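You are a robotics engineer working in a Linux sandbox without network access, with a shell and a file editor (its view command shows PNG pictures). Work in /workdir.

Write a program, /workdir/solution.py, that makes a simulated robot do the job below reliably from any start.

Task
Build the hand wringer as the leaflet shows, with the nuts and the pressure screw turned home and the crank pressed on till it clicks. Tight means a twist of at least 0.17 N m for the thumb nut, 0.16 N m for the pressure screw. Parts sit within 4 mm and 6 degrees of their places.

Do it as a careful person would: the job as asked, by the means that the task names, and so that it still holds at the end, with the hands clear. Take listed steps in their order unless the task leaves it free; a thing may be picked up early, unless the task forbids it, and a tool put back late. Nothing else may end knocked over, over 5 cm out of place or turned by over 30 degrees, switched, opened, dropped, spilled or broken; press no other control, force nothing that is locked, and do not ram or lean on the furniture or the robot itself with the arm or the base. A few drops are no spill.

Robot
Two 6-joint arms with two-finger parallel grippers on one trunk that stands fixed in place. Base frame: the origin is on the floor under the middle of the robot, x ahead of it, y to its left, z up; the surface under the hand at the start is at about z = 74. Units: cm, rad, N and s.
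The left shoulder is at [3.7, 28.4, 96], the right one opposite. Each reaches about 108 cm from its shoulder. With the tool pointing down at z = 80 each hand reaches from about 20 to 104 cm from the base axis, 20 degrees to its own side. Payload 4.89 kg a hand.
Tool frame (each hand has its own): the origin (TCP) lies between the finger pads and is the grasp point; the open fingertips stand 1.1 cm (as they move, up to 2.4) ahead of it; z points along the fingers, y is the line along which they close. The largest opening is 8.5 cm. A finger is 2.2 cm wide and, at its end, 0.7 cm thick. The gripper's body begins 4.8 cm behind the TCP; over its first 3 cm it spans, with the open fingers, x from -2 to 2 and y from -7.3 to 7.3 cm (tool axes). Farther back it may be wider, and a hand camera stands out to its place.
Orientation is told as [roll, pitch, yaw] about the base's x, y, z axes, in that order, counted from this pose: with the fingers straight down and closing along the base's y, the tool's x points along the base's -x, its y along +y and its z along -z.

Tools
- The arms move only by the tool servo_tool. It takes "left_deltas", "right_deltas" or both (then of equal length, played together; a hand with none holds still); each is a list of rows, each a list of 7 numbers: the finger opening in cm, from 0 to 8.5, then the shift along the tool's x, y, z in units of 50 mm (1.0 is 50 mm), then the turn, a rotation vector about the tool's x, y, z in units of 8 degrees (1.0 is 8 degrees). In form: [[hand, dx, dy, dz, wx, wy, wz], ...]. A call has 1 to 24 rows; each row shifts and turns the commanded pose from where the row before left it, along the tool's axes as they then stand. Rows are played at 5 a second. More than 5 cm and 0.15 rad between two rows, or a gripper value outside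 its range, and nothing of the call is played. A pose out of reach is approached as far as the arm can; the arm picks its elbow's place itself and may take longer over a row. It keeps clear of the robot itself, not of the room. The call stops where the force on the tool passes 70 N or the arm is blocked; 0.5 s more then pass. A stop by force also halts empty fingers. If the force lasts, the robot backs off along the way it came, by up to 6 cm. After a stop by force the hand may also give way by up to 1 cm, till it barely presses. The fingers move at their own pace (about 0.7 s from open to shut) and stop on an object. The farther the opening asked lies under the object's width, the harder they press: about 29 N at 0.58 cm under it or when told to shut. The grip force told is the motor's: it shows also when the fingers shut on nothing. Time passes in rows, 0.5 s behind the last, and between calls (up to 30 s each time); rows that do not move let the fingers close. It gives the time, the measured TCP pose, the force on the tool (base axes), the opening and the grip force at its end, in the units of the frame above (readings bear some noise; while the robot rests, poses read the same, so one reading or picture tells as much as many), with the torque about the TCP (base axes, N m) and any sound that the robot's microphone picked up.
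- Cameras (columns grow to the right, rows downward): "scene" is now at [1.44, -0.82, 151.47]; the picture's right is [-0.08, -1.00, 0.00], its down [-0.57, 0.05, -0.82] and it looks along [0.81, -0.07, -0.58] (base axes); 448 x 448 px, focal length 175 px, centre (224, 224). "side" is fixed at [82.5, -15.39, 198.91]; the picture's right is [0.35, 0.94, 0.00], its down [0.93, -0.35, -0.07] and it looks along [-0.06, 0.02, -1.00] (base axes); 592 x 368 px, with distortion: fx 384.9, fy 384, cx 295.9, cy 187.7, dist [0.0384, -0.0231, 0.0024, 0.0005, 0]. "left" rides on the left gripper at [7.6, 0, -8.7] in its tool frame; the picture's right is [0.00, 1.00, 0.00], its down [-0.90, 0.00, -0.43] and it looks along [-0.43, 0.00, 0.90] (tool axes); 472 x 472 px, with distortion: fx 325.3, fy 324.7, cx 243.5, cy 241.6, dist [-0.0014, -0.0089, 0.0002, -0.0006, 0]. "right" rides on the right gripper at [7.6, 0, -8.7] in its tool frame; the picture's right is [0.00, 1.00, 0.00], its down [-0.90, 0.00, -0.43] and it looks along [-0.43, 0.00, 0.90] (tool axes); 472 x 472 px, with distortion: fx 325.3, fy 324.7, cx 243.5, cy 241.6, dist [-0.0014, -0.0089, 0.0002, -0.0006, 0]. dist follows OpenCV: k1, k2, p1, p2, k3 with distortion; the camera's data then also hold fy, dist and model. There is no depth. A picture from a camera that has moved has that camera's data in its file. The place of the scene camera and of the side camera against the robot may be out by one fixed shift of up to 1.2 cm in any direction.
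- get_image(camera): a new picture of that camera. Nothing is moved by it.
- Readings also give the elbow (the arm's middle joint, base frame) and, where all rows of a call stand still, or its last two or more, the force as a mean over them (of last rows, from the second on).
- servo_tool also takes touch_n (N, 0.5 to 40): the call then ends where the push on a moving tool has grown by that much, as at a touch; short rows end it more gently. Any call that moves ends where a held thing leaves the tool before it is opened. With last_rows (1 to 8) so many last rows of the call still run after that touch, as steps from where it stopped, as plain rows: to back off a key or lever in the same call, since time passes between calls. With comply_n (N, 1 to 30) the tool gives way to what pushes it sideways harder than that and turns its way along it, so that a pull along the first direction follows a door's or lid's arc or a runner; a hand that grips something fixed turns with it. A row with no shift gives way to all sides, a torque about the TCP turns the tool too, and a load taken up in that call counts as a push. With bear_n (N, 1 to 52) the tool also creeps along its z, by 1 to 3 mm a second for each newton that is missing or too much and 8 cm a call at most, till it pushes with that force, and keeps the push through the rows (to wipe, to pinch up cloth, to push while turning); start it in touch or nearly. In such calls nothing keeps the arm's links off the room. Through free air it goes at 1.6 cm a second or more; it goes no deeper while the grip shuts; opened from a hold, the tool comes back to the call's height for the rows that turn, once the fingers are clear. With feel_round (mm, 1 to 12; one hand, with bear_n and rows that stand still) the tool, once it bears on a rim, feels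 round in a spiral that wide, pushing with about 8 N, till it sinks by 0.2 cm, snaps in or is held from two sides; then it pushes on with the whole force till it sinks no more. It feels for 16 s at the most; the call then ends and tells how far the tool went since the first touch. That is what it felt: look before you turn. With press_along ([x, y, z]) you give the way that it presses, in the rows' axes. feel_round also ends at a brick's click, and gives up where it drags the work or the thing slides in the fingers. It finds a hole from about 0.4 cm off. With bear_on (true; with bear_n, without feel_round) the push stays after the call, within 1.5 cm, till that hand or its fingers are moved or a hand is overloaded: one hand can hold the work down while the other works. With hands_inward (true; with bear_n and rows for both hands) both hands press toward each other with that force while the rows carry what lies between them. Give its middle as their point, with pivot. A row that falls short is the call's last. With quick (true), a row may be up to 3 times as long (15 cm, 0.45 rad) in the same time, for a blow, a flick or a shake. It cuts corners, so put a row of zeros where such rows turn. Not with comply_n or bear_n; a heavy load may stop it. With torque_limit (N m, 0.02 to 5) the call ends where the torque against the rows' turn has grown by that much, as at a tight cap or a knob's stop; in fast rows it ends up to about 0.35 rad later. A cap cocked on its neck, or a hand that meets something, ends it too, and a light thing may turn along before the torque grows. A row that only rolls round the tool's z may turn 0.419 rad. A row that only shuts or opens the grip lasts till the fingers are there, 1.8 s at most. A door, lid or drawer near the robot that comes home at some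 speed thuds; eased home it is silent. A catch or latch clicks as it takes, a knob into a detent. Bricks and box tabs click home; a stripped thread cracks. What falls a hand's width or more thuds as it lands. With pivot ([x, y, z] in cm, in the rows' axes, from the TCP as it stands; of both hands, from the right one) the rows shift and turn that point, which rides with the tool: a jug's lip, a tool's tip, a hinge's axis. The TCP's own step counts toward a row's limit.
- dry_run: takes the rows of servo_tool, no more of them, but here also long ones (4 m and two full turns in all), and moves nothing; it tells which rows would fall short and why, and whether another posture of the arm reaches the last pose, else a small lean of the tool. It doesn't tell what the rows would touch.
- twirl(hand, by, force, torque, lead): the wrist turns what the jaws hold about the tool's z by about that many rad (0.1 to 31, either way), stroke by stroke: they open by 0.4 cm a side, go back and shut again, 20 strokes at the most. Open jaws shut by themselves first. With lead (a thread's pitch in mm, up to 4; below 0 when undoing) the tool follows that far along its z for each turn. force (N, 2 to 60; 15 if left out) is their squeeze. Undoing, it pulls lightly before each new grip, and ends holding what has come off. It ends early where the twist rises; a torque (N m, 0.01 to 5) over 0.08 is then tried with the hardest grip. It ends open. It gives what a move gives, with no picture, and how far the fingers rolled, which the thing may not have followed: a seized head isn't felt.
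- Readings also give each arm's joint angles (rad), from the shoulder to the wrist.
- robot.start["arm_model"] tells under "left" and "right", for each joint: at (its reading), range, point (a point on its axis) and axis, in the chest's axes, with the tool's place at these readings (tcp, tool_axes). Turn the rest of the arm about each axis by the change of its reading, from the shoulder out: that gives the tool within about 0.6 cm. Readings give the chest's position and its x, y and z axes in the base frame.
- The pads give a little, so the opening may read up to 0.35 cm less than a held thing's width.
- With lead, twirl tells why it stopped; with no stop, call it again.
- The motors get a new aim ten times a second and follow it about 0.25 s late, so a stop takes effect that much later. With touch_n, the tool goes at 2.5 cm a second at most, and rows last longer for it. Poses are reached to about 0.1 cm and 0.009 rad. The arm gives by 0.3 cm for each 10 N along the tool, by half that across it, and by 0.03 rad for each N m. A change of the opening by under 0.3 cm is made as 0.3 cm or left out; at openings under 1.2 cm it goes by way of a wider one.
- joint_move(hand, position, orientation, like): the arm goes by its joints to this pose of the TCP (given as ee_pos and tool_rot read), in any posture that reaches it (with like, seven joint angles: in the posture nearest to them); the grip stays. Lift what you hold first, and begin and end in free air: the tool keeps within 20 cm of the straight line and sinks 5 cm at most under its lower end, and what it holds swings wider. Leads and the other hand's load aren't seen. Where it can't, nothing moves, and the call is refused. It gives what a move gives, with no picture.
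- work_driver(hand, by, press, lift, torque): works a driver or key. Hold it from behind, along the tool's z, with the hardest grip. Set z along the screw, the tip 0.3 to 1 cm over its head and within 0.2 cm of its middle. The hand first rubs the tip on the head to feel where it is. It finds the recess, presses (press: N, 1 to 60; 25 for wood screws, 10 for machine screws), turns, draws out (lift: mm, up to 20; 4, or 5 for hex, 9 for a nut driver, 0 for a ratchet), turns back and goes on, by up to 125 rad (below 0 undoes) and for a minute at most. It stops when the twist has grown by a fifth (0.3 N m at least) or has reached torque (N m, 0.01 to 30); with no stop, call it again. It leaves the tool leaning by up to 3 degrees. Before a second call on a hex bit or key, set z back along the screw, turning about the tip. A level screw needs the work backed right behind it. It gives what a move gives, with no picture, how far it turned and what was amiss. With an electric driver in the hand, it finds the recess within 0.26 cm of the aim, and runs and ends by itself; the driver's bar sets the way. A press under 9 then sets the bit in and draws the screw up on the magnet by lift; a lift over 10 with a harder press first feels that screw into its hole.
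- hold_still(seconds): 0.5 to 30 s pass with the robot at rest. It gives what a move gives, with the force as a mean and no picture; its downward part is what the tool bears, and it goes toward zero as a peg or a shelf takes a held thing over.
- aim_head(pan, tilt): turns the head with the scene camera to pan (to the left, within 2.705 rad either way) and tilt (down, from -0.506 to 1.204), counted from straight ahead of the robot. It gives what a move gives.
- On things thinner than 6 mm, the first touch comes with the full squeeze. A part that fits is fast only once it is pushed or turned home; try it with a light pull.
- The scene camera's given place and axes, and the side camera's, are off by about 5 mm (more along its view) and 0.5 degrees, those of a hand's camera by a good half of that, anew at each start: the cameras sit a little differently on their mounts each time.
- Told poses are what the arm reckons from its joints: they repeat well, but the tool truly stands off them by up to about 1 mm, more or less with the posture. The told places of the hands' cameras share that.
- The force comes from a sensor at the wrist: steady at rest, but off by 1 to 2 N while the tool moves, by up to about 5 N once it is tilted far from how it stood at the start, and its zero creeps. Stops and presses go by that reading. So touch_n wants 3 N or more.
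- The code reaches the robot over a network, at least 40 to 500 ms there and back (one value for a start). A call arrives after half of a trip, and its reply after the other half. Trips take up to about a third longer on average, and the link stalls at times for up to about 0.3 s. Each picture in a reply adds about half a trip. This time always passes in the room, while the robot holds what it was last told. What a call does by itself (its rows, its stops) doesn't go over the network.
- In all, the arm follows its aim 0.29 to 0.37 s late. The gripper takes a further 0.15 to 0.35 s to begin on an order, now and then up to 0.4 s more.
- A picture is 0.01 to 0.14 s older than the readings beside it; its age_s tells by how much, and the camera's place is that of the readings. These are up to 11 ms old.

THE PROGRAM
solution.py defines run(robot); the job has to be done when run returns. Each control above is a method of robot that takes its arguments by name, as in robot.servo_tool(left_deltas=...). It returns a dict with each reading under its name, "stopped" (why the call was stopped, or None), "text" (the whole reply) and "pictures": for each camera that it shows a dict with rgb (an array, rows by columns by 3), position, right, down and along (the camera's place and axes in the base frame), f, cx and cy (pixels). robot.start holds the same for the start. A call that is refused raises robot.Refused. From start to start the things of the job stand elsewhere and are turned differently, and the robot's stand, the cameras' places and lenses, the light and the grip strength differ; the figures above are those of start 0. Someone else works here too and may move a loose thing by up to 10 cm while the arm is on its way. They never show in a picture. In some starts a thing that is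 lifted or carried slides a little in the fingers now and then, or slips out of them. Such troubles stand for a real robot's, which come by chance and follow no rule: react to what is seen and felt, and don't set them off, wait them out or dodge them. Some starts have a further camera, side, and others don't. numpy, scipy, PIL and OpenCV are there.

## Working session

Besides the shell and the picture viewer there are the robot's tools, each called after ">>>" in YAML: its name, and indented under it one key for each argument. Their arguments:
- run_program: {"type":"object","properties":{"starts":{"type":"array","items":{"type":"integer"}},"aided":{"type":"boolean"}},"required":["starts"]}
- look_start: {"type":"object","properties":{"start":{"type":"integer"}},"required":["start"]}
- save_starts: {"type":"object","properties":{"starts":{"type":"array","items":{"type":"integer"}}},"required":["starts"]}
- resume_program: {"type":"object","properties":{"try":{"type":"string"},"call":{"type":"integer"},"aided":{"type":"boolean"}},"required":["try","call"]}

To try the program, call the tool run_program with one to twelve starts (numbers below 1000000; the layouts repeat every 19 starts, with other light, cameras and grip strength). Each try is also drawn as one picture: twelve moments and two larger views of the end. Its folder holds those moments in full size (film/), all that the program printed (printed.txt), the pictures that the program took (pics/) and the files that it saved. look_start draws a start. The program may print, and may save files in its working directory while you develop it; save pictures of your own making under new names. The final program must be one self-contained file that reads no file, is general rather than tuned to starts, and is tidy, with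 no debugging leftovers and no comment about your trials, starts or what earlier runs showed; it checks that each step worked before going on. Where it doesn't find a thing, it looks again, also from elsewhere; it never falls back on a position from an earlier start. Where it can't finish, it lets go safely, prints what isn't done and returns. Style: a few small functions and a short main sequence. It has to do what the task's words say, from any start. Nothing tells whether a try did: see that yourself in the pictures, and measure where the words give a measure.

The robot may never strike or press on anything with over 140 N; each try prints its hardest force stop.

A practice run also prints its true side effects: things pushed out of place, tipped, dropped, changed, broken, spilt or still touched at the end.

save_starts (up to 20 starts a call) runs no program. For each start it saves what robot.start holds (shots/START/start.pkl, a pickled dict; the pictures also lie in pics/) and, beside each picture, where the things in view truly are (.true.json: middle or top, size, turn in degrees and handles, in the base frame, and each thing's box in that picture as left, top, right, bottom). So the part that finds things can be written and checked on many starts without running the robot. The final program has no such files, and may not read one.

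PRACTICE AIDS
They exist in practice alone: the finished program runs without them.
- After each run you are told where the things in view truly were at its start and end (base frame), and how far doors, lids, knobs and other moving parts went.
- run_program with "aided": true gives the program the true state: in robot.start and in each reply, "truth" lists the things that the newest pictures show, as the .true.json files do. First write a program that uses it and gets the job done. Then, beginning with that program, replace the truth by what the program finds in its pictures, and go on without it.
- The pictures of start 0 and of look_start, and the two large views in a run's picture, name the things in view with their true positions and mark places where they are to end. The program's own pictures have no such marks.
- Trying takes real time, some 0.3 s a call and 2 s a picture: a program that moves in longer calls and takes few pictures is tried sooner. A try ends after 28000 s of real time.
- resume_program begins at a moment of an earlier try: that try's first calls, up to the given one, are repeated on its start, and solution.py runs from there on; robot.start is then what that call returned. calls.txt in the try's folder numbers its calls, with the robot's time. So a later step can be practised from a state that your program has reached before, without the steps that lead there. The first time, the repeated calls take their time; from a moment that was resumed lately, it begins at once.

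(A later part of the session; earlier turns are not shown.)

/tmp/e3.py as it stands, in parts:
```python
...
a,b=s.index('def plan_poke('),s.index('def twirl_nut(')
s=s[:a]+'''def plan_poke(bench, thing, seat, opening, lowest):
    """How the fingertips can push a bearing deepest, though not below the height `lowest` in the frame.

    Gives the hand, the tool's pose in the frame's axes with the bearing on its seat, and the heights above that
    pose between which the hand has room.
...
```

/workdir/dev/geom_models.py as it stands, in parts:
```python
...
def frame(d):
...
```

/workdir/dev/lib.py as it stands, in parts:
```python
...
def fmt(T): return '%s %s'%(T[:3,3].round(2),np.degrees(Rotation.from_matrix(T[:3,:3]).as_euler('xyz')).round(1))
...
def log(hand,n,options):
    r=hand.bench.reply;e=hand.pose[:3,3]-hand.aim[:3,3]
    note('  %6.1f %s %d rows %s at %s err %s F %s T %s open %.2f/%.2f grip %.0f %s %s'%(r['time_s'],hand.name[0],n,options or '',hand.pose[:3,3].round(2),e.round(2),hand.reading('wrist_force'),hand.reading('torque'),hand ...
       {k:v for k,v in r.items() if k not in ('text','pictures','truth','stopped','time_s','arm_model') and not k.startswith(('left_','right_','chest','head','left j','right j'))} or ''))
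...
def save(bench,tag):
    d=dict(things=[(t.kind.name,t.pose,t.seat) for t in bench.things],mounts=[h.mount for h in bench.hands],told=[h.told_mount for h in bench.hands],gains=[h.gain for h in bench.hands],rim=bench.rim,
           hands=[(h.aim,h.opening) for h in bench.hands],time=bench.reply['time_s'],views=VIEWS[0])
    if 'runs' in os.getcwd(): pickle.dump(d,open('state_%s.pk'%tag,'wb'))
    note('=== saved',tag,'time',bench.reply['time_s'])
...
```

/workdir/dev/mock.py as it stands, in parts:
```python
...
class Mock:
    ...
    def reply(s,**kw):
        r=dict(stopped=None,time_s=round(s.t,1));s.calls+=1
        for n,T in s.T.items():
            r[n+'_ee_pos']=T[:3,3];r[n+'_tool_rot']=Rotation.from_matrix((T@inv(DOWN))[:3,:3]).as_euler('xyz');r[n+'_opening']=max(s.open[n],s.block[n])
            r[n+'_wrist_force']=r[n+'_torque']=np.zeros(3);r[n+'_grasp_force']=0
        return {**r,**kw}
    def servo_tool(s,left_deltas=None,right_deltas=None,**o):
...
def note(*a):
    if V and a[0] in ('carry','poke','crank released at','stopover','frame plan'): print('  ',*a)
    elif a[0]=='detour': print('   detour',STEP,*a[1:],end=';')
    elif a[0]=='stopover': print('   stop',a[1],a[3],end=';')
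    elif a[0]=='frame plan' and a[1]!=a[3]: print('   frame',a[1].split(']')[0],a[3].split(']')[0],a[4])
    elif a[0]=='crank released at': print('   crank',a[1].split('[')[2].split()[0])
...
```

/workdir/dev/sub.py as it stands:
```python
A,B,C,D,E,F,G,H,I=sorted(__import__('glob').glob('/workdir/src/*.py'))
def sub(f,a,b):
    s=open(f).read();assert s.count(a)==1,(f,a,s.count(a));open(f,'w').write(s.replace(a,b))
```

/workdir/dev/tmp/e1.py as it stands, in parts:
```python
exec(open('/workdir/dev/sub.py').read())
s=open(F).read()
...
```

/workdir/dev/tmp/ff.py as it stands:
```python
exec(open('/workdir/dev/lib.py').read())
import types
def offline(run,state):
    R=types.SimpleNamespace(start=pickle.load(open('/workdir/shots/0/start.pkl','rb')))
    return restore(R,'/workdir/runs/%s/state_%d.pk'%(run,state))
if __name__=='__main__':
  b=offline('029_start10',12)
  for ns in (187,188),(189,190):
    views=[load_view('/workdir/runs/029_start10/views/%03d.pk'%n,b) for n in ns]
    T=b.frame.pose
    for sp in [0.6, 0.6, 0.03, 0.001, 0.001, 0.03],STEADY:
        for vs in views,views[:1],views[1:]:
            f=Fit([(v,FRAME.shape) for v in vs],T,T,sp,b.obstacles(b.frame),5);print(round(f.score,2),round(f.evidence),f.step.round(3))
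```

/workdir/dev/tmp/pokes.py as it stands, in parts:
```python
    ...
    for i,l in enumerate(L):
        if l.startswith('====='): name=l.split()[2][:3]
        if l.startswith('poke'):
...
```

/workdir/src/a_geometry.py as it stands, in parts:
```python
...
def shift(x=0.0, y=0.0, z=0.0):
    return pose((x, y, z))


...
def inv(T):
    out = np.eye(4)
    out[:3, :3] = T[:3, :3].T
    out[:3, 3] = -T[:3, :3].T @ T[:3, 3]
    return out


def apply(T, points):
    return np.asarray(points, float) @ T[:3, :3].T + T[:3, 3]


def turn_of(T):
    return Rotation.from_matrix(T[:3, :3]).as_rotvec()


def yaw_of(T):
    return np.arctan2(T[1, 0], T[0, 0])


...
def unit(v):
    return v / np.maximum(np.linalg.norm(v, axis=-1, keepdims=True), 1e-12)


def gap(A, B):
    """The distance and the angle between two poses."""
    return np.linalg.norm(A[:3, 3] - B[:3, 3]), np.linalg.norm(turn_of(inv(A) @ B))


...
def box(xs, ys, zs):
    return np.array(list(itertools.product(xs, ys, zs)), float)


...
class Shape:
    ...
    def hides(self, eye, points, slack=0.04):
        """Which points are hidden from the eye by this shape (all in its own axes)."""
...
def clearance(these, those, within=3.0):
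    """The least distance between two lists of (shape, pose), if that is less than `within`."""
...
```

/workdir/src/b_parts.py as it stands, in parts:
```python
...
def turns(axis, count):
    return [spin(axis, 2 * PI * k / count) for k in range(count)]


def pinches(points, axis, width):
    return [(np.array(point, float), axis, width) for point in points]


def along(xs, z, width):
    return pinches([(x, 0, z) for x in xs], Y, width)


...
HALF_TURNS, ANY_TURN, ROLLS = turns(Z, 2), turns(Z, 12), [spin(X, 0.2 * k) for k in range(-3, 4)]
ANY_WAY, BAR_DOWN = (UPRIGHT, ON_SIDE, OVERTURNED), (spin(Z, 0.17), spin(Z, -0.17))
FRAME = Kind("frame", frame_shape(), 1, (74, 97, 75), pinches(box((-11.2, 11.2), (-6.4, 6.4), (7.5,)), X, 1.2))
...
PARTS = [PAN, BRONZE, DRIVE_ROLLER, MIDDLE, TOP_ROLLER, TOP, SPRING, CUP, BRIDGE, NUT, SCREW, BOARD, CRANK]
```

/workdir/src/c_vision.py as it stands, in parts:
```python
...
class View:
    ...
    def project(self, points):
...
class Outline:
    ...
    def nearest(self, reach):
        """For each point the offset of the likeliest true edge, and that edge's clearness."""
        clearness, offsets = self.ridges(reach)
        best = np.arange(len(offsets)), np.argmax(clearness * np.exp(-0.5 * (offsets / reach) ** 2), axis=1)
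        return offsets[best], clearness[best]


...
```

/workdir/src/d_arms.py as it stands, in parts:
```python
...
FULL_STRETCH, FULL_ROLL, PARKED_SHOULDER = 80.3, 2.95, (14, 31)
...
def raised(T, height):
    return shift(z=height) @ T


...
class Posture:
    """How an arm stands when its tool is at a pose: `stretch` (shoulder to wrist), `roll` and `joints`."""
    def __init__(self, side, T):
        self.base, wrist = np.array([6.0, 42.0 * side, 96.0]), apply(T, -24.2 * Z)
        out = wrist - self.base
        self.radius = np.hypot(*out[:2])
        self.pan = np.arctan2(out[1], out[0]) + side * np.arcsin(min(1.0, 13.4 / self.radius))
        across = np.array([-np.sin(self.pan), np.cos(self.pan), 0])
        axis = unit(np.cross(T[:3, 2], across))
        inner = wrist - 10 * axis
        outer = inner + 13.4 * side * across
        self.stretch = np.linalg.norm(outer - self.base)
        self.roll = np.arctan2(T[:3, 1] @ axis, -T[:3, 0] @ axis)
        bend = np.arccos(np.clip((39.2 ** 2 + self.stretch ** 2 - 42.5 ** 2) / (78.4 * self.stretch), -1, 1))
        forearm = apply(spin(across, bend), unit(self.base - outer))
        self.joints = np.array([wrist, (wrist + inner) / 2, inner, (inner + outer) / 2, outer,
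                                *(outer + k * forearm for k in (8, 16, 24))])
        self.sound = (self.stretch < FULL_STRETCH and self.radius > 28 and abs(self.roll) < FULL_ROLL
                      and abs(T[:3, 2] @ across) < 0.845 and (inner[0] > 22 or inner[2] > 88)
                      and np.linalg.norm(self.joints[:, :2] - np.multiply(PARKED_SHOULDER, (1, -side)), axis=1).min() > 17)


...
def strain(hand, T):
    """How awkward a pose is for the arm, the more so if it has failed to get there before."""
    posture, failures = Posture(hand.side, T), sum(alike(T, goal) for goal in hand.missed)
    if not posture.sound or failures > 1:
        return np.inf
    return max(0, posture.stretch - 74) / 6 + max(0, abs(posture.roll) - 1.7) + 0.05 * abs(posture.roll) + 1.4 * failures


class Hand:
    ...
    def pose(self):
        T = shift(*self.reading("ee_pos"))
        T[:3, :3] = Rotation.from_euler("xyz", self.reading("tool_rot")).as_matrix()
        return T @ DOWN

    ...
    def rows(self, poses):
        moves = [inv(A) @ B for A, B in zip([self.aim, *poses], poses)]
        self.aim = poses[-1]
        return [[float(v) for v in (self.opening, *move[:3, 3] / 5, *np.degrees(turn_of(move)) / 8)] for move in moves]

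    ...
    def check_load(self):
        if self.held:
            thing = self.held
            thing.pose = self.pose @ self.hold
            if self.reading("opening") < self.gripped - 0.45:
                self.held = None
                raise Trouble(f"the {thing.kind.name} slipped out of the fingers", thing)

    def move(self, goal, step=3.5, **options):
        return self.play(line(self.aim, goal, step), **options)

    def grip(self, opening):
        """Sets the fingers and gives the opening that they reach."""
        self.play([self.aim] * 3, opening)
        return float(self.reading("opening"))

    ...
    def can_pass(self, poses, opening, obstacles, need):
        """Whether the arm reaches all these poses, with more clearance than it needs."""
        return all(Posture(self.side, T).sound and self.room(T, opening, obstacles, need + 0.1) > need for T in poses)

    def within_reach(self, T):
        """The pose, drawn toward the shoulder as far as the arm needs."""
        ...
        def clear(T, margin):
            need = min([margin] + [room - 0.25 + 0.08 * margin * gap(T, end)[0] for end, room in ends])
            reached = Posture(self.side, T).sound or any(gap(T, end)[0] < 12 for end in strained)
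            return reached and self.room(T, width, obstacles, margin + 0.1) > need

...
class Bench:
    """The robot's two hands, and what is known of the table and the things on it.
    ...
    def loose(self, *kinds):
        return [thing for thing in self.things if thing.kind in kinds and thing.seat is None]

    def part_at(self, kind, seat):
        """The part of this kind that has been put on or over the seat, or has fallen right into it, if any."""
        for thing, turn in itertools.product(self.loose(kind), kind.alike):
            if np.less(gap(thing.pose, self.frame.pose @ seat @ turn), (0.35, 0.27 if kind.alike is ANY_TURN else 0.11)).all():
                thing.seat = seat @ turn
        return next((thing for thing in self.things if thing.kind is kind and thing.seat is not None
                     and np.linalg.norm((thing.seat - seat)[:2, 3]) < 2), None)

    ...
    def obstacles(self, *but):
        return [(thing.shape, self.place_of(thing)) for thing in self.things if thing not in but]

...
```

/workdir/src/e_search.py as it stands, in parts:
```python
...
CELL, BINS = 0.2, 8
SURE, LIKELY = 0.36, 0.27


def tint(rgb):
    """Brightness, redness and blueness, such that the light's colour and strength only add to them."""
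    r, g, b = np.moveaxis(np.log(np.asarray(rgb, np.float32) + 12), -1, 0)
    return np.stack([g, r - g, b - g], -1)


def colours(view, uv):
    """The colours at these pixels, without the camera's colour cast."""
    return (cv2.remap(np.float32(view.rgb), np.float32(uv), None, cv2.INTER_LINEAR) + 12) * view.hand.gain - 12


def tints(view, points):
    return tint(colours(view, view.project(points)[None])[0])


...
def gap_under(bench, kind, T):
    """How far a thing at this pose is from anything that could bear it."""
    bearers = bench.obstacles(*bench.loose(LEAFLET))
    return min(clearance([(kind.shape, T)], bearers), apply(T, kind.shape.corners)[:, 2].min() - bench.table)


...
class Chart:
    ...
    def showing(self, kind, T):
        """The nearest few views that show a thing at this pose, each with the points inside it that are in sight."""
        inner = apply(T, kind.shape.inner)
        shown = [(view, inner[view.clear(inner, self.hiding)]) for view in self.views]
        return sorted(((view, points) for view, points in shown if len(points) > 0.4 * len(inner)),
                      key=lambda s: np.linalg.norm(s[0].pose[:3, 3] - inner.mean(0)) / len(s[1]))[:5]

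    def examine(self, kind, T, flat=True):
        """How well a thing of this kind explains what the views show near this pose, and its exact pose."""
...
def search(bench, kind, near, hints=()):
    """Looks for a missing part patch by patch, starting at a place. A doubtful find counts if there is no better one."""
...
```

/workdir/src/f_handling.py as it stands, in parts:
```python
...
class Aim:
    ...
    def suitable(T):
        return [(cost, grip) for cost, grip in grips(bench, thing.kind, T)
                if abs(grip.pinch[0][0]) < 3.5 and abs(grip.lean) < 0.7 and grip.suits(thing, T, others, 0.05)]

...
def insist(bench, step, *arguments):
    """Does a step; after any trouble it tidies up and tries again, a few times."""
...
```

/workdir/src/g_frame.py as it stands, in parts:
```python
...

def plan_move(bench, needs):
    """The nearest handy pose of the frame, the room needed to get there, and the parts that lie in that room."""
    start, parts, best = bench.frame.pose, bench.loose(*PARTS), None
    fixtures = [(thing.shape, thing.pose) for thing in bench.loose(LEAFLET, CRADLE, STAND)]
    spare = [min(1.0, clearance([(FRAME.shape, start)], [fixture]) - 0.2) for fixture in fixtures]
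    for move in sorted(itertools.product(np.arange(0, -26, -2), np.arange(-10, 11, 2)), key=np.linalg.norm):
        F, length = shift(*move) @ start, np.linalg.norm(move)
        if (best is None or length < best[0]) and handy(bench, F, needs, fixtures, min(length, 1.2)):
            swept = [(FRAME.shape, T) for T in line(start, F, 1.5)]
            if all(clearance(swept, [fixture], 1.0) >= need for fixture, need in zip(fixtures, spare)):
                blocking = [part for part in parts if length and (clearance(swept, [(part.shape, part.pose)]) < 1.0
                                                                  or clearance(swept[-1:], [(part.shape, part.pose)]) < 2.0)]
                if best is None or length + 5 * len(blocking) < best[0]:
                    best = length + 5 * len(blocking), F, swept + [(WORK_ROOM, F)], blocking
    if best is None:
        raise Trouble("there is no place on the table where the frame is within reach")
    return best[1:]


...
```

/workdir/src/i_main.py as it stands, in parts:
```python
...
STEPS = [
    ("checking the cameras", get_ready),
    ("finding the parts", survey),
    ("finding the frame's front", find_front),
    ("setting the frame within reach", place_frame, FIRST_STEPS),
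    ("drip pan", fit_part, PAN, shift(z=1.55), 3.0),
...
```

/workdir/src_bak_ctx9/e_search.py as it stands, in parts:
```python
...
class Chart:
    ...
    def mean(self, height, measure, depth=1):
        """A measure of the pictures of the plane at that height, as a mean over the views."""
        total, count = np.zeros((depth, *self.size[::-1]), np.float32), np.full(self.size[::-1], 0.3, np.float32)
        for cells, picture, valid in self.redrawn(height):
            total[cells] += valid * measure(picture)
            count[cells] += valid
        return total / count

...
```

```bash
cd /workdir; cat dev/tmp/pokes.py; sed -i "s/name=l.split()\[2\]\[:3\]/name=(l.split()+['inj'])[2][:3]/" dev/tmp/pokes.py; python3 dev/tmp/pokes.py 34 | cut -c1-330; cat dev/tmp/mocks.txt
```

```text
import re,glob,sys,numpy as np
for d in sorted(glob.glob('/workdir/runs/0%s*'%sys.argv[1])):
    try: L=open(d+'/log.txt').read().splitlines()
    except: continue
    out=[];i=0;name=''
    for i,l in enumerate(L):
        if l.startswith('====='): name=l.split()[2][:3]
        if l.startswith('poke'):
            rows=[];j=i+1;ok='?'
            while j<len(L) and not L[j].startswith(('=== saved','TROUBLE','poke')):
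                if L[j].startswith('   press'):
                    F=np.array(re.findall(r'\[([^\]]*)\]',L[j])[0].split(),float);o=float(re.findall(r'open ([\d.]+)',L[j-1])[0]);rows.append((float(L[j].split()[1]),*F,o))
                j+=1
            if not rows: continue
            r=np.array(rows);m=r[r[:,0]>.5]
            if not len(m): m=r
            out.append('%s%s %d/%d l%d o%.1f-%.1f'%('!!' if j<len(L) and L[j].startswith('TROUBLE') else '',name,np.median(m[:,3]),m[:,3].max(),np.hypot(m[:,1],m[:,2]).max(),m[:,4].min(),m[:,4].max()))
    print(d[-11:],' | '.join(out))
034_start38 bro 24/25 l3 o1.3-1.3 | bro 25/26 l0 o2.2-2.2 | bro 8/11 l1 o1.3-1.3 | bro 8/11 l1 o2.3-2.3 | bro 12/13 l1 o2.2-2.2 | mid 23/24 l2 o1.4-1.4 | mid 22/22 l1 o2.2-2.2 | mid 22/23 l2 o1.4-1.4 | mid 20/23 l0 o2.4-2.4 | mid 23/24 l1 o2.2-2.2 | top 16/16 l2 o1.4-1.4 | top 9/13 l1 o2.2-2.2 | top 12/13 l1 o1.3-1.3 | top 8/11 
034_start39 bro 12/13 l5 o1.3-1.3 | bro 11/12 l1 o2.2-2.2 | bro 22/22 l5 o1.3-1.3 | bro 22/22 l2 o2.2-2.2 | mid 24/25 l4 o1.2-1.2 | mid 25/26 l2 o2.2-2.2 | mid 15/15 l3 o1.2-1.2 | mid 14/15 l1 o2.2-2.2 | top 16/17 l2 o1.2-1.3 | top 8/8 l2 o2.2-2.2 | top 26/27 l6 o1.2-1.3 | top 23/30 l6 o1.9-2.2
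034_start40 
034_start41 bro 13/14 l3 o1.2-1.2 | bro 13/13 l1 o2.2-2.2 | bro 24/25 l8 o1.3-1.3 | bro 24/25 l4 o2.2-2.2 | mid 19/20 l3 o1.4-1.4 | mid 18/19 l4 o2.2-2.2 | mid 16/16 l1 o1.4-1.4 | mid 16/17 l1 o2.2-2.2 | top 22/24 l4 o1.4-1.4 | top 10/15 l3 o2.2-2.2 | top 20/21 l4 o1.4-1.4 | top 10/14 l3 o2.2-2.2
034_start42 bro 23/24 l3 o1.3-1.3 | bro 25/26 l3 o2.2-2.2 | bro 20/20 l3 o1.3-1.3 | bro 20/20 l0 o2.2-2.2 | mid 19/20 l4 o1.2-1.2 | mid 18/19 l0 o2.2-2.2 | mid 16/17 l0 o1.2-1.2 | mid 12/16 l1 o2.4-2.4 | mid 16/17 l1 o2.2-2.2 | top 23/23 l4 o1.2-1.2 | top 6/6 l1 o2.2-2.2 | top 22/22 l3 o1.2-1.3 | top 4/4 l0 o2.2-2.2
034_start43 bro 25/26 l3 o1.3-1.3 | bro 26/26 l3 o2.2-2.2 | bro 13/14 l4 o1.3-1.3 | bro 13/13 l3 o2.2-2.2 | mid 22/23 l4 o1.2-1.3 | mid 22/23 l2 o2.2-2.2 | mid 25/25 l6 o1.2-1.3 | mid 23/24 l3 o2.2-2.2 | top 20/20 l3 o1.2-1.2 | top 13/19 l3 o2.2-2.2 | top 12/13 l3 o1.2-1.2 | top 10/10 l4 o2.2-2.2
034_start44 bro 23/24 l2 o1.3-1.3 | bro 25/27 l7 o2.2-2.2 | bro 23/24 l3 o1.3-1.3 | bro 23/24 l5 o2.2-2.2 | mid 26/26 l3 o1.4-1.4 | mid 26/26 l6 o2.2-2.2 | mid 20/20 l2 o1.3-1.4 | mid 19/19 l3 o2.2-2.2 | top 13/13 l2 o1.4-1.4 | top 6/6 l1 o2.2-2.2 | top 16/17 l2 o1.2-1.3 | top 6/6 l1 o2.2-2.2
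034_start45 bro 24/24 l3 o1.3-1.3 | bro 24/24 l2 o2.1-2.2 | bro 15/16 l3 o1.3-1.3 | bro 15/16 l3 o2.1-2.1 | mid 17/18 l3 o1.4-1.4 | mid 16/17 l1 o2.1-2.1 | mid 12/13 l3 o1.4-1.4 | mid 12/13 l1 o2.1-2.1 | top 16/16 l3 o1.4-1.4 | top 11/16 l1 o2.1-2.1 | top 14/15 l1 o1.4-1.4 | top 10/10 l1 o2.1-2.1
034_start46 bro 13/13 l3 o1.3-1.4 | !!bro 15/56 l11 o2.0-2.4 | bro 5/11 l3 o2.2-2.2 | bro 13/13 l4 o1.3-1.4 | bro 15/15 l4 o2.2-2.2 | mid 14/15 l3 o1.3-1.3 | mid 14/14 l4 o2.2-2.2 | mid 15/15 l2 o1.3-1.3 | mid 15/15 l4 o2.2-2.2 | top 12/12 l2 o1.2-1.3 | top 11/15 l2 o2.2-2.2 | top 12/12 l2 o1.3-1.3 | top 8/8 l0 o2.2-2.2
034_start47 bro 20/20 l5 o1.3-1.3 | bro 19/20 l1 o2.2-2.2 | bro 25/25 l6 o1.3-1.3 | bro 24/26 l1 o2.2-2.3 | mid 24/25 l5 o1.4-1.4 | mid 22/23 l2 o2.2-2.2 | mid 20/20 l2 o1.3-1.3 | mid 20/21 l0 o2.2-2.3 | top 25/25 l5 o1.2-1.3 | top 13/18 l3 o2.2-2.2 | top 12/13 l2 o1.2-1.2 | top 4/4 l1 o2.2-2.2
034_start48 
034_start49 bro 10/11 l2 o1.3-1.3 | bro 10/11 l0 o2.2-2.2 | bro 20/20 l2 o1.3-1.3 | bro 22/23 l4 o2.1-2.3 | mid 14/15 l3 o1.3-1.3 | mid 14/14 l3 o2.2-2.2 | mid 23/24 l4 o1.3-1.3 | mid 22/24 l3 o2.2-2.2 | top 18/19 l3 o1.2-1.2 | top 14/19 l3 o2.2-2.2 | top 13/13 l2 o1.2-1.3 | top 8/8 l2 o2.2-2.2
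moved 4.5 -1.7 0.05 [73.13  0.78 74.05] [ -0.2   0.  -85.7]
layout 1
   frame [73.13  0.78 74.05 [67.13  0.78 74.05 ['thumb nut']
   stop thumb nut (0, 0);   crank -80.2
   sim 1817 calls 420 pics 105 cpu 31
```

```bash
cd /workdir; cat dev/tmp/slips.py; for r in 29 30 31 32 34; do python3 dev/tmp/slips.py $r | cut -c1-230; done; cat dev/tmp/mocks.txt | tail -n +6
```

```text
import glob,re,sys
for f in sorted(glob.glob('/workdir/runs/0%s*/log.txt'%(sys.argv[1] if len(sys.argv)>1 else '2[6-9]'))):
    L=open(f).read().splitlines()
    for i,l in enumerate(L):
        if l.startswith('TROUBLE') and 'slipped' in l:
            rows=[x for x in L[:i] if re.match(r'\s+[\d.]+ [lr] \d+ rows',x)]
            last=rows[-1];prev=rows[-2]
            g=lambda x:re.search(r'^\s+([\d.]+).*?at \[(.*?)\]',x).groups()
            nxt=[x for x in L[i+1:i+400] if x.startswith('found') and l.split('the ')[1].split(' slipped')[0] in x]
            print(f.split('/')[3],l[12:].split(' slipped')[0],g(prev)[1].split(),'->',g(last)[1].split(),'|',nxt[0][6:] if nxt else None)
029_start10 leaf spring ['61.72', '9.37', '81.84'] -> ['76.54', '0.76', '92.47'] | None
029_start11 bronze bearing ['54.08', '-5.85', '80.88'] -> ['53.99', '-5.85', '91.2'] | bronze bearing 0.51 [54.15 -5.87 74.  ] [  -0.    -0.  -179.6]
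029_start12 bronze bearing ['65.66', '-32.81', '80.75'] -> ['68.12', '-32.35', '102.94'] | bronze bearing 0.55 [ 66.06 -31.54  73.95] [ 0.   0.  82.1]
029_start12 top bearing ['59.42', '-34.13', '77.3'] -> ['59.41', '-34.11', '81.31'] | top bearing 0.56 [ 60.78 -18.42  74.04] [  -0.     0.  -125.6]
029_start12 crank ['58.01', '-61.91', '80.98'] -> ['71.56', '-41.88', '84.11'] | crank 0.47 [ 77.94 -45.04  75.08] [-90.    0.  -65.8]
029_start5 feed board ['57.76', '-45.46', '80.38'] -> ['57.76', '-45.47', '94.12'] | feed board 0.75 [ 55.13 -56.6   74.04] [  0.   -0.  174.7]
029_start9 middle bearing ['55.97', '11.01', '82.56'] -> ['58.84', '11.37', '104.82'] | None
031_start8 leaf spring ['78.27', '11.37', '76.86'] -> ['78.25', '11.37', '80.86'] | None
031_start8 bronze bearing ['53.49', '32.06', '80.61'] -> ['53.52', '32.02', '78.26'] | bronze bearing [55.23 32.55 74.02] [-0.   0.  91.4]
031_start8 top bearing ['52.68', '-12.56', '81.38'] -> ['5.511e+01', '-6.000e-02', '8.800e+01'] | top bearing [44.75 -6.85 74.  ] [ 0.  -0.  90.1]
032_start25 thumb nut ['54.81', '-10.', '80.63'] -> ['54.82', '-10.03', '94.68'] | thumb nut [57.62 -7.52 75.28] [ 172.8   -5.9 -106. ]
032_start26 drip pan ['7.3320e+01', '2.0000e-02', '1.0283e+02'] -> ['74.2', '2.21', '89.26'] | drip pan [74.18  2.12 75.49] [  0.2  -0.1 -87.3]
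032_start26 thumb nut ['46.16', '20.2', '80.69'] -> ['68.88', '13.57', '101.48'] | thumb nut [88.82 11.55 76.94] [-110.2    4.8   91.8]
032_start27 bronze bearing ['66.3', '-4.08', '76.87'] -> ['66.29', '-4.1', '80.81'] | bronze bearing [66.42 -4.13 73.88] [   0.    -0.  -116.7]
032_start30 middle bearing ['51.67', '-15.11', '82.35'] -> ['58.47', '-10.57', '104.53'] | middle bearing [ 55.69 -12.4   73.97] [ 0.  -0.  13.6]
032_start33 thumb nut ['67.01', '18.05', '76.72'] -> ['66.99', '18.06', '80.75'] | thumb nut [67.21 17.84 74.  ] [   0.    -0.  -105.1]
032_start37 thumb nut ['41.35', '21.42', '80.63'] -> ['51.17', '18.34', '82.14'] | thumb nut [50.27 18.62 74.02] [ 0.   0.  48.6]
034_start43 crank ['62.67', '-26.2', '83.9'] -> ['62.77', '-25.52', '83.84'] | crank [ 70.14 -25.71  75.09] [ 90.    0.  146.2]
034_start44 bridge ['57.74', '18.18', '80.56'] -> ['60.28', '12.81', '82.12'] | bridge [57.72 18.5  73.97] [0.  0.1 0.1]
034_start47 feed board ['74.95', '-46.22', '80.27'] -> ['72.18', '-38.23', '81.71'] | feed board [ 74.62 -45.82  73.87] [0.000e+00 1.000e-01 1.655e+02]
```

```bash
cd /workdir; cat src/*.py | grep -v "# dev$" > /tmp/final.py; awk 'length>120' /tmp/final.py | wc -l; awk 'length>130 {print length": "$0}' /tmp/final.py; python3 -m pyflakes /tmp/final.py 2>&1 | head; python3 - <<'E'
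import re
s=open('/tmp/final.py').read()
for n in set(re.findall(r'^\s*(?:def|class) (\w+)',s,re.M))|set(re.findall(r'\b([A-Z][A-Z_]+)\b',s)):
    if len(re.findall(r'\b'+n+r'\b',s))<2: print('once',n)
E
cat dev/tmp/mocks.txt | tail -n +6
```

```text
32
132:               along((0, -1.7, 1.7, -3.4, 3.4), 2.0, 2.6) + pinches([(-1.6, 0, 2.36), (1.6, 0, 2.36)], Z, 0.48), HALF_TURNS, ANY_WAY)
134: BRIDGE = Kind("bridge", bridge_shape(), 1, (102, 130, 102), along((0,), 1.1, 3.6) + along((-3.2, 3.2), 1.0, 2.8), HALF_TURNS, ANY_WAY)
python3.13: No module named pyflakes
once TM_CCOEFF_NORMED
once INTER_LINEAR
once TCP
once INTER_CUBIC
moved 3.7 1.2 -0.03 [ 91.66 -10.85  74.09] [  0.1   0.1 -92.8]
layout 0
   frame [ 91.66 -10.85  74.09 [ 89.66 -10.85  74.09 []
   stop leaf spring (0, 0);   stop bridge (0, 0);   frame [ 89.66 -10.85  74.09 [ 71.66 -10.85  74.09 ['thumb nut', 'thumb nut', 'pressure screw']
   stop thumb nut (0, 0);   stop thumb nut (0, 0);   stop pressure screw (-0.2, 0);   stop thumb nut (-0.2, 0);   slow thumb nut 17
   crank -80.2
   hit (-9, 'top roller', 'left', 'unsound', np.float64(80.4), np.float64(-1.91))
   sim 2121 calls 528 pics 128 cpu 66
```

```bash
cd /workdir; grep -nE '^.{121,}$' src/*.py | grep -v "# dev$"
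```

```text
src/a_geometry.py:138:        """The pose of the shape, turned by a rotation vector, lying on the plane z = 0 with its middle over the origin."""
src/b_parts.py:185:              along((0, -1.7, 1.7, -3.4, 3.4), 2.0, 2.6) + pinches([(-1.6, 0, 2.36), (1.6, 0, 2.36)], Z, 0.48), HALF_TURNS, ANY_WAY)
src/b_parts.py:188:BRIDGE = Kind("bridge", bridge_shape(), 1, (102, 130, 102), along((0,), 1.1, 3.6) + along((-3.2, 3.2), 1.0, 2.8), HALF_TURNS, ANY_WAY)
src/c_vision.py:184:    """The share of the outlines that lies on clear edges, and their length. Edges along the shape's x may be left out."""
src/c_vision.py:187:        weights, (offsets, clearness) = outline.weights * np.where(outline.lengthwise, lengthwise, 1), outline.nearest(1.5)
src/d_arms.py:58:                      and np.linalg.norm(self.joints[:, :2] - np.multiply(PARKED_SHOULDER, (1, -side)), axis=1).min() > 17)
src/d_arms.py:71:    return max(0, posture.stretch - 74) / 6 + max(0, abs(posture.roll) - 1.7) + 0.05 * abs(posture.roll) + 1.4 * failures
src/d_arms.py:212:            target = shift(*size * chance.normal((0, 0, 8), 20)) @ on_the_way @ pose(turn=size * chance.normal(0, 0.25, 3))
src/d_arms.py:261:        along, roll, obstacles = unit(np.subtract(target, eye)), Posture(self.side, self.aim).roll, self.bench.obstacles()
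src/d_arms.py:266:                     + 0.5 * abs(Posture(self.side, T).roll - roll) + 1e3 * (not self.can_pass([T], 8.5, obstacles, 2)), T)
src/d_arms.py:297:            if np.less(gap(thing.pose, self.frame.pose @ seat @ turn), (0.35, 0.27 if kind.alike is ANY_TURN else 0.11)).all():
src/e_search.py:33:    """How well the grey of the ceiling shows where a shiny thing near T would mirror it (up to 1), and the best pose."""
src/e_search.py:41:        grey = cv2.GaussianBlur(np.float32(np.clip(2 * rise + 0.2, 0, 1) * (lengths < np.inf)).reshape(29, 29), (0, 0), 0.8)
src/e_search.py:42:        total += cv2.matchTemplate(tint(colours(view, view.project(grid)))[..., 2], grey, cv2.TM_CCOEFF_NORMED) / len(views)
src/e_search.py:205:            seen = [tints(view, tip[view.clear(tip, self.hiding)]) for view in self.views if view.clear(tip, self.hiding).any()]
src/e_search.py:255:            hidden = any(shape.hides(apply(inv(T), eye), apply(inv(T), [place + Z]))[0] for shape, T in bench.obstacles())
src/e_search.py:268:    for xs, ys in ((46, 68, 90), (60, 40, 20, 4, -4, -24, -44, -64)), ((40, 57, 79, 96), (-74, -54, -34, -14, 12, 32, 52)):
src/e_search.py:307:        points = apply(T, np.vstack([box(np.linspace(-7, 7, 29), (-y, y), (z,)), box((-x, x), np.linspace(-1.5, 1.5, 13), (z,))]))
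src/e_search.py:316:    poses = [shift(*place, bench.table + height) @ turn @ kind.rests[1] for height in (0, BASE_TOP) for turn in turns(Z, 24)]
src/e_search.py:368:               and len(chart.showing(thing.kind, thing.pose)) > 1 and chart.examine(thing.kind, thing.pose, False)[0] < 0.25]
src/e_search.py:380:    """Looks for a missing part patch by patch, starting at a place. A doubtful find counts if there is no better one."""
src/e_search.py:401:    search(bench, lost.kind, lost.pose[:2, 3], [next((T for T in drops if gap_under(bench, lost.kind, T) < 0), lost.pose)])
src/f_handling.py:94:    """Poses in which the thing can lie, in some spots near the given one: a few ever roomier ones, or many tight ones."""
src/f_handling.py:114:    """The first of the fewest carries, by way of free places, after which the thing can go to its aim, if it has one."""
src/f_handling.py:125:        groups = [[place for place in places if not any(place is P for P in good)] for places, good in zip(groups, handy)]
src/f_handling.py:137:    """Two hands' grips that together set a long part upright, its pose as it changes hands, and its new place; or None."""
src/f_handling.py:153:        pairs = [(a + b, first, second) for a, first in firsts for b, second in suitable(place) if first.hand is not second.hand]
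src/f_handling.py:312:        gaps = {other: clearance([(other.shape, other.pose)], [(thing.shape, thing.pose)], 7) for other in bench.loose(*PARTS)}
src/g_frame.py:37:                                                                  or clearance(swept[-1:], [(part.shape, part.pose)]) < 2.0)]
src/g_frame.py:57:        found[hand] = sorted(options, key=lambda grip: abs(grip.lean) + sum(strain(hand, T @ grip.tool) for T in (start, F)))
src/h_steps.py:149:        hand.move(pose((*axis[:2, 3], hand.aim[2, 3]), (yaw_of(hand.aim) - yaw_of(axis)) * Z) @ pose(turn=turn_of(axis)))
src/h_steps.py:273:    options = [grip for grip in options if grip.hand.can_pass([raised(T @ grip.tool, h) for h in (0, 4, 8)], 7, obstacles, 0.3)]
```

```bash
cd /workdir; cp -r src /tmp/src_new; cat > dev/tmp/ed.py <<'E'
exec(open('/workdir/dev/sub.py').read().replace('/workdir/src','/tmp/src_new'))
sub(A,'"""The pose of the shape, turned by a rotation vector, lying on the plane z = 0 with its middle over the origin."""','"""The pose of the shape, turned by a rotation vector, as it lies on the plane z = 0 over the origin."""')
sub(B,'''along((0, -1.7, 1.7, -3.4, 3.4), 2.0, 2.6) + pinches([(-1.6, 0, 2.36), (1.6, 0, 2.36)], Z, 0.48), HALF_TURNS, ANY_WAY)''','''along((0, -1.7, 1.7, -3.4, 3.4), 2.0, 2.6) + pinches([(-1.6, 0, 2.36), (1.6, 0, 2.36)], Z, 0.48),
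              HALF_TURNS, ANY_WAY)''')
sub(B,'''along((-3.2, 3.2), 1.0, 2.8), HALF_TURNS, ANY_WAY)''','''along((-3.2, 3.2), 1.0, 2.8),
              HALF_TURNS, ANY_WAY)''')
sub(C,'"""The share of the outlines that lies on clear edges, and their length. Edges along the shape\'s x may be left out."""','"""The share of the outlines that lies on clear edges, and their length. Edges along x may be left out."""')
sub(C,'''        weights, (offsets, clearness) = outline.weights * np.where(outline.lengthwise, lengthwise, 1), outline.nearest(1.5)
''','''        weights = outline.weights * np.where(outline.lengthwise, lengthwise, 1)
        offsets, clearness = outline.nearest(1.5)
''')
sub(D,'''        self.sound = (self.stretch''','''        to_other_arm = np.linalg.norm(self.joints[:, :2] * (1, -side) - PARKED_SHOULDER, axis=1).min()
        self.sound = (self.stretch''')
sub(D,'''(inner[0] > 22 or inner[2] > 88)
                      and np.linalg.norm(self.joints[:, :2] - np.multiply(PARKED_SHOULDER, (1, -side)), axis=1).min() > 17)''','''(inner[0] > 22 or inner[2] > 88) and to_other_arm > 17)''')
sub(D,'''    return max(0, posture.stretch - 74) / 6 + max(0, abs(posture.roll) - 1.7) + 0.05 * abs(posture.roll) + 1.4 * failures
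''','''    roll = abs(posture.roll)
    return max(0, posture.stretch - 74) / 6 + max(0, roll - 1.7) + 0.05 * roll + 1.4 * failures
''')
sub(D,'''            target = shift(*size * chance.normal((0, 0, 8), 20)) @ on_the_way @ pose(turn=size * chance.normal(0, 0.25, 3))
''','''            aside, turn = chance.normal((0, 0, 8), 20), chance.normal(0, 0.25, 3)
            target = shift(*size * aside) @ on_the_way @ pose(turn=size * turn)
''')
sub(D,'''        along, roll, obstacles = unit(np.subtract(target, eye)), Posture(self.side, self.aim).roll, self.bench.obstacles()
        camera = shift(*eye)
        camera[:3, :3] = Rotation.align_vectors([along], [Z])[0].as_matrix()
        poses = [self.within_reach(camera @ turn @ inv(self.mount)) for turn in turns(Z, 12)]
        return min(((np.linalg.norm(apply(T, self.mount[:3, 3]) - eye) + strain(self, T)
                     + 0.5 * abs(Posture(self.side, T).roll - roll) + 1e3 * (not self.can_pass([T], 8.5, obstacles, 2)), T)
                    for T in poses), key=lambda option: option[0])
''','''        roll, obstacles = Posture(self.side, self.aim).roll, self.bench.obstacles()
        camera = pose(eye, Rotation.align_vectors([unit(np.subtract(target, eye))], [Z])[0].as_rotvec())

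        def cost(T):
            off = np.linalg.norm(apply(T, self.mount[:3, 3]) - eye) + 0.5 * abs(Posture(self.side, T).roll - roll)
            return off + strain(self, T) + 1e3 * (not self.can_pass([T], 8.5, obstacles, 2))

        poses = [self.within_reach(camera @ turn @ inv(self.mount)) for turn in turns(Z, 12)]
        return min(((cost(T), T) for T in poses), key=lambda option: option[0])
''')
sub(D,'''        for thing, turn in itertools.product(self.loose(kind), kind.alike):
            if np.less(gap(thing.pose, self.frame.pose @ seat @ turn), (0.35, 0.27 if kind.alike is ANY_TURN else 0.11)).all():
''','''        leeway = 0.35, 0.27 if kind.alike is ANY_TURN else 0.11
        for thing, turn in itertools.product(self.loose(kind), kind.alike):
            if np.less(gap(thing.pose, self.frame.pose @ seat @ turn), leeway).all():
''')
sub(E,'"""How well the grey of the ceiling shows where a shiny thing near T would mirror it (up to 1), and the best pose."""','"""How well the ceiling\'s grey shows where a shiny thing near T would mirror it (up to 1), and the best pose."""')
sub(E,'''        grey = cv2.GaussianBlur(np.float32(np.clip(2 * rise + 0.2, 0, 1) * (lengths < np.inf)).reshape(29, 29), (0, 0), 0.8)
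        total += cv2.matchTemplate(tint(colours(view, view.project(grid)))[..., 2], grey, cv2.TM_CCOEFF_NORMED) / len(views)
''','''        grey = np.float32(np.clip(2 * rise + 0.2, 0, 1) * (lengths < np.inf)).reshape(29, 29)
        blueness = tint(colours(view, view.project(grid)))[..., 2]
        total += cv2.matchTemplate(blueness, cv2.GaussianBlur(grey, (0, 0), 0.8), cv2.TM_CCOEFF_NORMED) / len(views)
''')
sub(E,'''            seen = [tints(view, tip[view.clear(tip, self.hiding)]) for view in self.views if view.clear(tip, self.hiding).any()]
''','''            shown = [(view, tip[view.clear(tip, self.hiding)]) for view in self.views]
            seen = [tints(view, points) for view, points in shown if len(points)]
''')
sub(E,'''            hidden = any(shape.hides(apply(inv(T), eye), apply(inv(T), [place + Z]))[0] for shape, T in bench.obstacles())
''','''            hidden = any(shape.hides(apply(inv(T), eye), apply(inv(T), [place + Z]))[0]
                         for shape, T in bench.obstacles())
''')
sub(E,'''    for xs, ys in ((46, 68, 90), (60, 40, 20, 4, -4, -24, -44, -64)), ((40, 57, 79, 96), (-74, -54, -34, -14, 12, 32, 52)):
''','''    for xs, ys in SURVEY_ROUNDS:
''')
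sub(E,'''SURE, LIKELY = 0.36, 0.27
''','''SURE, LIKELY = 0.36, 0.27
SURVEY_ROUNDS = [((46, 68, 90), (60, 40, 20, 4, -4, -24, -44, -64)),
                 ((40, 57, 79, 96), (-74, -54, -34, -14, 12, 32, 52))]
''')
sub(E,'''        points = apply(T, np.vstack([box(np.linspace(-7, 7, 29), (-y, y), (z,)), box((-x, x), np.linspace(-1.5, 1.5, 13), (z,))]))
        return np.concatenate([tints(view, points)[:, 0] for view in views]).mean()
''','''        band = np.vstack([box(np.linspace(-7, 7, 29), (-y, y), (z,)), box((-x, x), np.linspace(-1.5, 1.5, 13), (z,))])
        return np.concatenate([tints(view, apply(T, band))[:, 0] for view in views]).mean()
''')
sub(E,'''    poses = [shift(*place, bench.table + height) @ turn @ kind.rests[1] for height in (0, BASE_TOP) for turn in turns(Z, 24)]
''','''    poses = [shift(*place, bench.table + height) @ turn @ kind.rests[1]
             for height in (0, BASE_TOP) for turn in turns(Z, 24)]
''')
sub(E,'''               and len(chart.showing(thing.kind, thing.pose)) > 1 and chart.examine(thing.kind, thing.pose, False)[0] < 0.25]
''','''               and len(chart.showing(thing.kind, thing.pose)) > 1
               and chart.examine(thing.kind, thing.pose, False)[0] < 0.25]
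''')
sub(E,'"""Looks for a missing part patch by patch, starting at a place. A doubtful find counts if there is no better one."""','"""Looks for a missing part patch by patch, from a place on. A doubtful find counts if there is no better one."""')
sub(E,'''    search(bench, lost.kind, lost.pose[:2, 3], [next((T for T in drops if gap_under(bench, lost.kind, T) < 0), lost.pose)])
''','''    landed = next((T for T in drops if gap_under(bench, lost.kind, T) < 0), lost.pose)
    search(bench, lost.kind, lost.pose[:2, 3], [landed])
''')
sub(F,'"""Poses in which the thing can lie, in some spots near the given one: a few ever roomier ones, or many tight ones."""','"""Poses in which the thing can lie near a given spot: in a few ever roomier spots, or in many tight ones."""')
sub(F,'"""The first of the fewest carries, by way of free places, after which the thing can go to its aim, if it has one."""','"""The first of the fewest carries by way of free places after which the thing can go to its aim, if any."""')
sub(F,'''        groups = [[place for place in places if not any(place is P for P in good)] for places, good in zip(groups, handy)]
''','''        groups = [[P for P in places if not any(P is Q for Q in good)] for places, good in zip(groups, handy)]
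''')
sub(F,'''"""Two hands' grips that together set a long part upright, its pose as it changes hands, and its new place; or None."""''','''"""Two hands' grips that set a long part upright, its pose as it changes hands, and its new place; or None."""''')
sub(F,'''        pairs = [(a + b, first, second) for a, first in firsts for b, second in suitable(place) if first.hand is not second.hand]
''','''        pairs = [(a + b, first, second) for (a, first), (b, second) in itertools.product(firsts, suitable(place))
                 if first.hand is not second.hand]
''')
sub(F,'''        gaps = {other: clearance([(other.shape, other.pose)], [(thing.shape, thing.pose)], 7) for other in bench.loose(*PARTS)}
''','''        gaps = {other: clearance([(other.shape, other.pose)], [(thing.shape, thing.pose)], 7)
                for other in bench.loose(*PARTS)}
''')
sub(G,'''                blocking = [part for part in parts if length and (clearance(swept, [(part.shape, part.pose)]) < 1.0
                                                                  or clearance(swept[-1:], [(part.shape, part.pose)]) < 2.0)]
''','''                blocking = [part for part in parts if length and in_the_way(part, swept)]
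''')
sub(G,'''def plan_move(bench, needs):''','''def in_the_way(part, swept):
    body = [(part.shape, part.pose)]
    return clearance(swept, body) < 1.0 or clearance(swept[-1:], body) < 2.0


def plan_move(bench, needs):''')
sub(G,'''        found[hand] = sorted(options, key=lambda grip: abs(grip.lean) + sum(strain(hand, T @ grip.tool) for T in (start, F)))
''','''        found[hand] = sorted(options, key=lambda g: abs(g.lean) + sum(strain(hand, T @ g.tool) for T in (start, F)))
''')
sub(H,'''        hand.move(pose((*axis[:2, 3], hand.aim[2, 3]), (yaw_of(hand.aim) - yaw_of(axis)) * Z) @ pose(turn=turn_of(axis)))
''','''        on_axis = pose((*axis[:2, 3], hand.aim[2, 3]), (yaw_of(hand.aim) - yaw_of(axis)) * Z)
        hand.move(on_axis @ pose(turn=turn_of(axis)))
''')
sub(H,'''    options = [grip for grip in options if grip.hand.can_pass([raised(T @ grip.tool, h) for h in (0, 4, 8)], 7, obstacles, 0.3)]
''','''    options = [grip for grip in options
               if grip.hand.can_pass([raised(T @ grip.tool, height) for height in (0, 4, 8)], 7, obstacles, 0.3)]
''')
E
python3 dev/tmp/ed.py; grep -nE '^.{121,}$' /tmp/src_new/*.py | grep -v "# dev$"; cat /tmp/src_new/*.py > /tmp/t.py; python3 -c "compile(open('/tmp/t.py').read(),'t','exec')" && cp /tmp/src_new/*.py src/; rm -r /tmp/src_new; sleep 500; cat dev/tmp/mocks.txt | tail -n +14 | grep -v "crank -80" | cut -c1-220
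```

```text
moved -0.5 -3.3 -0.05 [ 82.48 -21.74  74.02] [ -0.1  -0.2 -86.9]
layout 3
   frame [ 82.48 -21.74  74.02 [ 74.48 -21.74  74.02 ['thumb nut', 'thumb nut']
   sim 1847 calls 431 pics 108 cpu 28
moved -1.7 1.0 0.05 [ 68.96 -17.79  74.04] [ -0.1  -0.2 -85.4]
layout 2
   stop pressure screw (0, 0);   slow pressure screw 56
   sim 1782 calls 408 pics 103 cpu 81
moved 3.7 2.3 -0.05 [ 86.46 -15.81  73.95] [ 1.000e-01 -1.000e-01 -1.005e+02]
layout 4
   stop leaf spring (0, 0);   frame [ 86.46 -15.81  73.95 [ 74.46 -15.81  73.95 ['thumb nut']
   stop thumb nut (0, 0);   stop thumb nut (0, 0);   slow thumb nut 17
   stop pressure screw (-0.4, 0);   slow pressure screw 37
   sim 1991 calls 485 pics 120 cpu 84
moved 2.1 5.9 -0.06 [69.62 -2.73 74.03] [  0.2  -0.1 -94.7]
layout 5
   stop pressure screw (1.0, 0);   slow pressure screw 55
   sim 1784 calls 409 pics 103 cpu 82
moved 4.9 -5.5 -0.06 [ 82.74 -29.5   74.1 ] [2.000e-01 1.000e-01 1.745e+02]
layout 6
   frame [ 82.74 -29.5   74.1  [ 76.74 -29.5   74.1  []
   stop thumb nut (-0.2, 0);   slow thumb nut 22
   hit (-9, 'middle bearing', 'right', 'unsound', np.float64(80.3), np.float64(1.53))
   hit (-9, 'top bearing', 'right', 'unsound', np.float64(80.4), np.float64(1.53))
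   sim 1913 calls 458 pics 111 cpu 47
moved 2.2 -0.3 0.0 [76.72  1.9  73.92] [  0.3  -0.1 -87.6]
layout 7
   frame [76.72  1.9  73.92 [66.72  1.9  73.92 ['thumb nut', 'thumb nut']
   stop thumb nut (0, 0);   stop thumb nut (0, 0);   stop thumb nut (-0.2, 0);   slow thumb nut 22
   stop pressure screw (-0.2, 0);   slow pressure screw 51
   sim 1907 calls 454 pics 114 cpu 107
moved 3.8 1.6 -0.06 [ 75.45 -20.65  74.04] [  0.2   0.  179.6]
layout 8
   stop thumb nut (-0.2, 0);   slow thumb nut 24
   stop pressure screw (0, 0);   slow pressure screw 51
   sim 1898 calls 433 pics 106 cpu 101
moved 1.3 4.1 0.04 [70.32  5.63 74.  ] [ -0.1  -0.  -86. ]
layout 9
   sim 1784 calls 399 pics 100 cpu 29
moved 4.4 0.1 0.03 [93.07 -5.62 73.93] [ -0.   -0.1 -88.2]
layout 10
   frame [93.07 -5.62 73.93 [87.07 -5.62 73.93 ['thumb nut', 'thumb nut', 'bronze bearing']
   stop thumb nut (0, 0);   stop thumb nut (0, 0);   stop bronze bearing (0, 0);   stop drive roller (-0.4, 0);   frame [87.07 -5.62 73.93 [ 71.07 -11.62  73.93 ['thumb nut', 'thumb nut', 'thumb nut']
   stop thumb nut (0, 0);   stop thumb nut (0, 0);   stop thumb nut (0, 0);   stop pressure screw (-0.8, 0);   slow pressure screw 41
   sim 2176 calls 546 pics 134 cpu 82
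moved -1.8 -4.0 0.0 [ 69.39 -16.57  74.06] [ -0.1  -0.  -89.3]
layout 11
   stop bronze bearing (-0.2, 0);   stop pressure screw (0, 0);   slow pressure screw 59
   sim 1823 calls 422 pics 106 cpu 92
moved -2.4 -4.2 -0.06 [ 75.59 -21.82  73.96] [ -0.   -0.2 -92.1]
layout 13
   sim 1751 calls 399 pics 100 cpu 24
moved -2.1 4.1 0.05 [ 81.44 -13.84  73.93] [  0.1   0.1 -90.1]
layout 12
   frame [ 81.44 -13.84  73.93 [ 71.44 -13.84  73.93 ['thumb nut', 'thumb nut']
   stop thumb nut (0, 0);   stop thumb nut (0, 0);   stop pressure screw (-0.4, 0);   slow pressure screw 42
   sim 1875 calls 440 pics 111 cpu 73
moved 2.8 -4.3 -0.01 [ 89.9  -11.18  73.98] [  0.3  -0.1 -86.1]
layout 14
   stop bronze bearing (-0.4, 0);   stop leaf spring (1.0, 0.6);   frame [ 89.9  -11.18  73.98 [ 73.9  -19.18  73.98 ['thumb nut', 'thumb nut', 'crank', 'thumb nut']
   stop thumb nut (0, 0);   stop thumb nut (0, 0);   stop crank (-0.2, 0);   stop thumb nut (0, 0);   stop thumb nut (-0.2, 0);   slow thumb nut 18
   stop pressure screw (1.0, -0.4);   slow pressure screw 38
   hit (-9, 'drive roller', 'left', 'unsound', np.float64(80.3), np.float64(1.08))
   hit (-9, 'leaf spring', 'right', 'unsound', np.float64(80.4), np.float64(1.59))
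   sim 2193 calls 558 pics 138 cpu 95
moved 2.6 1.2 0.01 [ 87.08 -13.46  74.03] [  0.1  -0.  -92.5]
layout 15
   stop leaf spring (-0.2, 0);   frame [ 87.08 -13.46  74.03 [ 71.08 -11.46  74.03 ['thumb nut', 'thumb nut', 'thumb nut', 'thumb nut']
   stop thumb nut (0, 0);   stop thumb nut (0, 0);   stop thumb nut (0, 0);   stop thumb nut (0, 0);   stop pressure screw (0, 0);   slow pressure screw 45
   sim 2052 calls 511 pics 129 cpu 87
moved -1.6 4.5 0.07 [78.45 -9.17 74.01] [  0.1   0.  -85.4]
layout 16
   frame [78.45 -9.17 74.01 [70.45 -9.17 74.01 ['thumb nut', 'thumb nut']
   sim 1875 calls 438 pics 108 cpu 33
```

```bash
cd /workdir; cat > dev/exp/drops.py <<'E'

NUMBER=int(os.getcwd().split('start')[-1]);RNG=np.random.default_rng(NUMBER)
DROPS={int(k):int(2+RNG.exponential(12)) for k in RNG.choice(22,3,replace=False)};PICKS=[-1];LEFT=[None]
_pick,_play=pick,Bench.play
def pick(bench,thing,grip):
    PICKS[0]+=1;LEFT[0]=DROPS.get(PICKS[0]);_pick(bench,thing,grip)
def play(self,ways,**options):
    hand=next(iter(ways));poses=ways[hand]
    if LEFT[0] is not None and hand.held and len(ways)==1 and not options:
        if LEFT[0]<len(poses):
            k,LEFT[0],shut=LEFT[0],None,hand.opening
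            if k>12: _play(self,{hand:poses[:k-12]});poses,k=poses[k-12:],12
            way=poses[:k+4];rows=hand.rows(way+way[-1:]*6)
            for r in rows[max(0,k-2):k+4]: r[0]=min(8.5,hand.gripped+1.0)
            note('TEST drop',hand.held.kind.name,fmt(way[-1]));print('drop',hand.held.kind.name)
            self.reply=self.robot.servo_tool(**{hand.name+'_deltas':rows})
            self.reply=self.robot.servo_tool(**{hand.name+'_deltas':hand.rows(way[-1:]*4)});hand.aim=hand.pose;log(hand,len(rows),{});hand.check_load()
            return 'dropped'
        LEFT[0]-=len(poses)
    return _play(self,ways,**options)
Bench.play=play
if NUMBER%19 in (0,14): STEPS[3]=(*STEPS[3][:2],(FRAME.shape,76,[shift(z=4.5)]))
def run(robot):
    import traceback
    bench,done=Bench(robot),0
    try:
        for _,step,*arguments in STEPS:
            note('=====',done,_,'cpu',round(time.process_time()))
            insist(bench,step,*arguments);done+=1;save(bench,done)
    except Trouble: print('NOT DONE',STEPS[done][0])
    except Exception: traceback.print_exc(file=sys.stdout);note(traceback.format_exc())
    with contextlib.suppress(Trouble): insist(bench,clear_hands)
    print('steps',done,'time',bench.reply['time_s'],'cpu',round(time.process_time()))
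E
python3 dev/build.py exp dev/exp/drops.py
```

```text
(no output)
```

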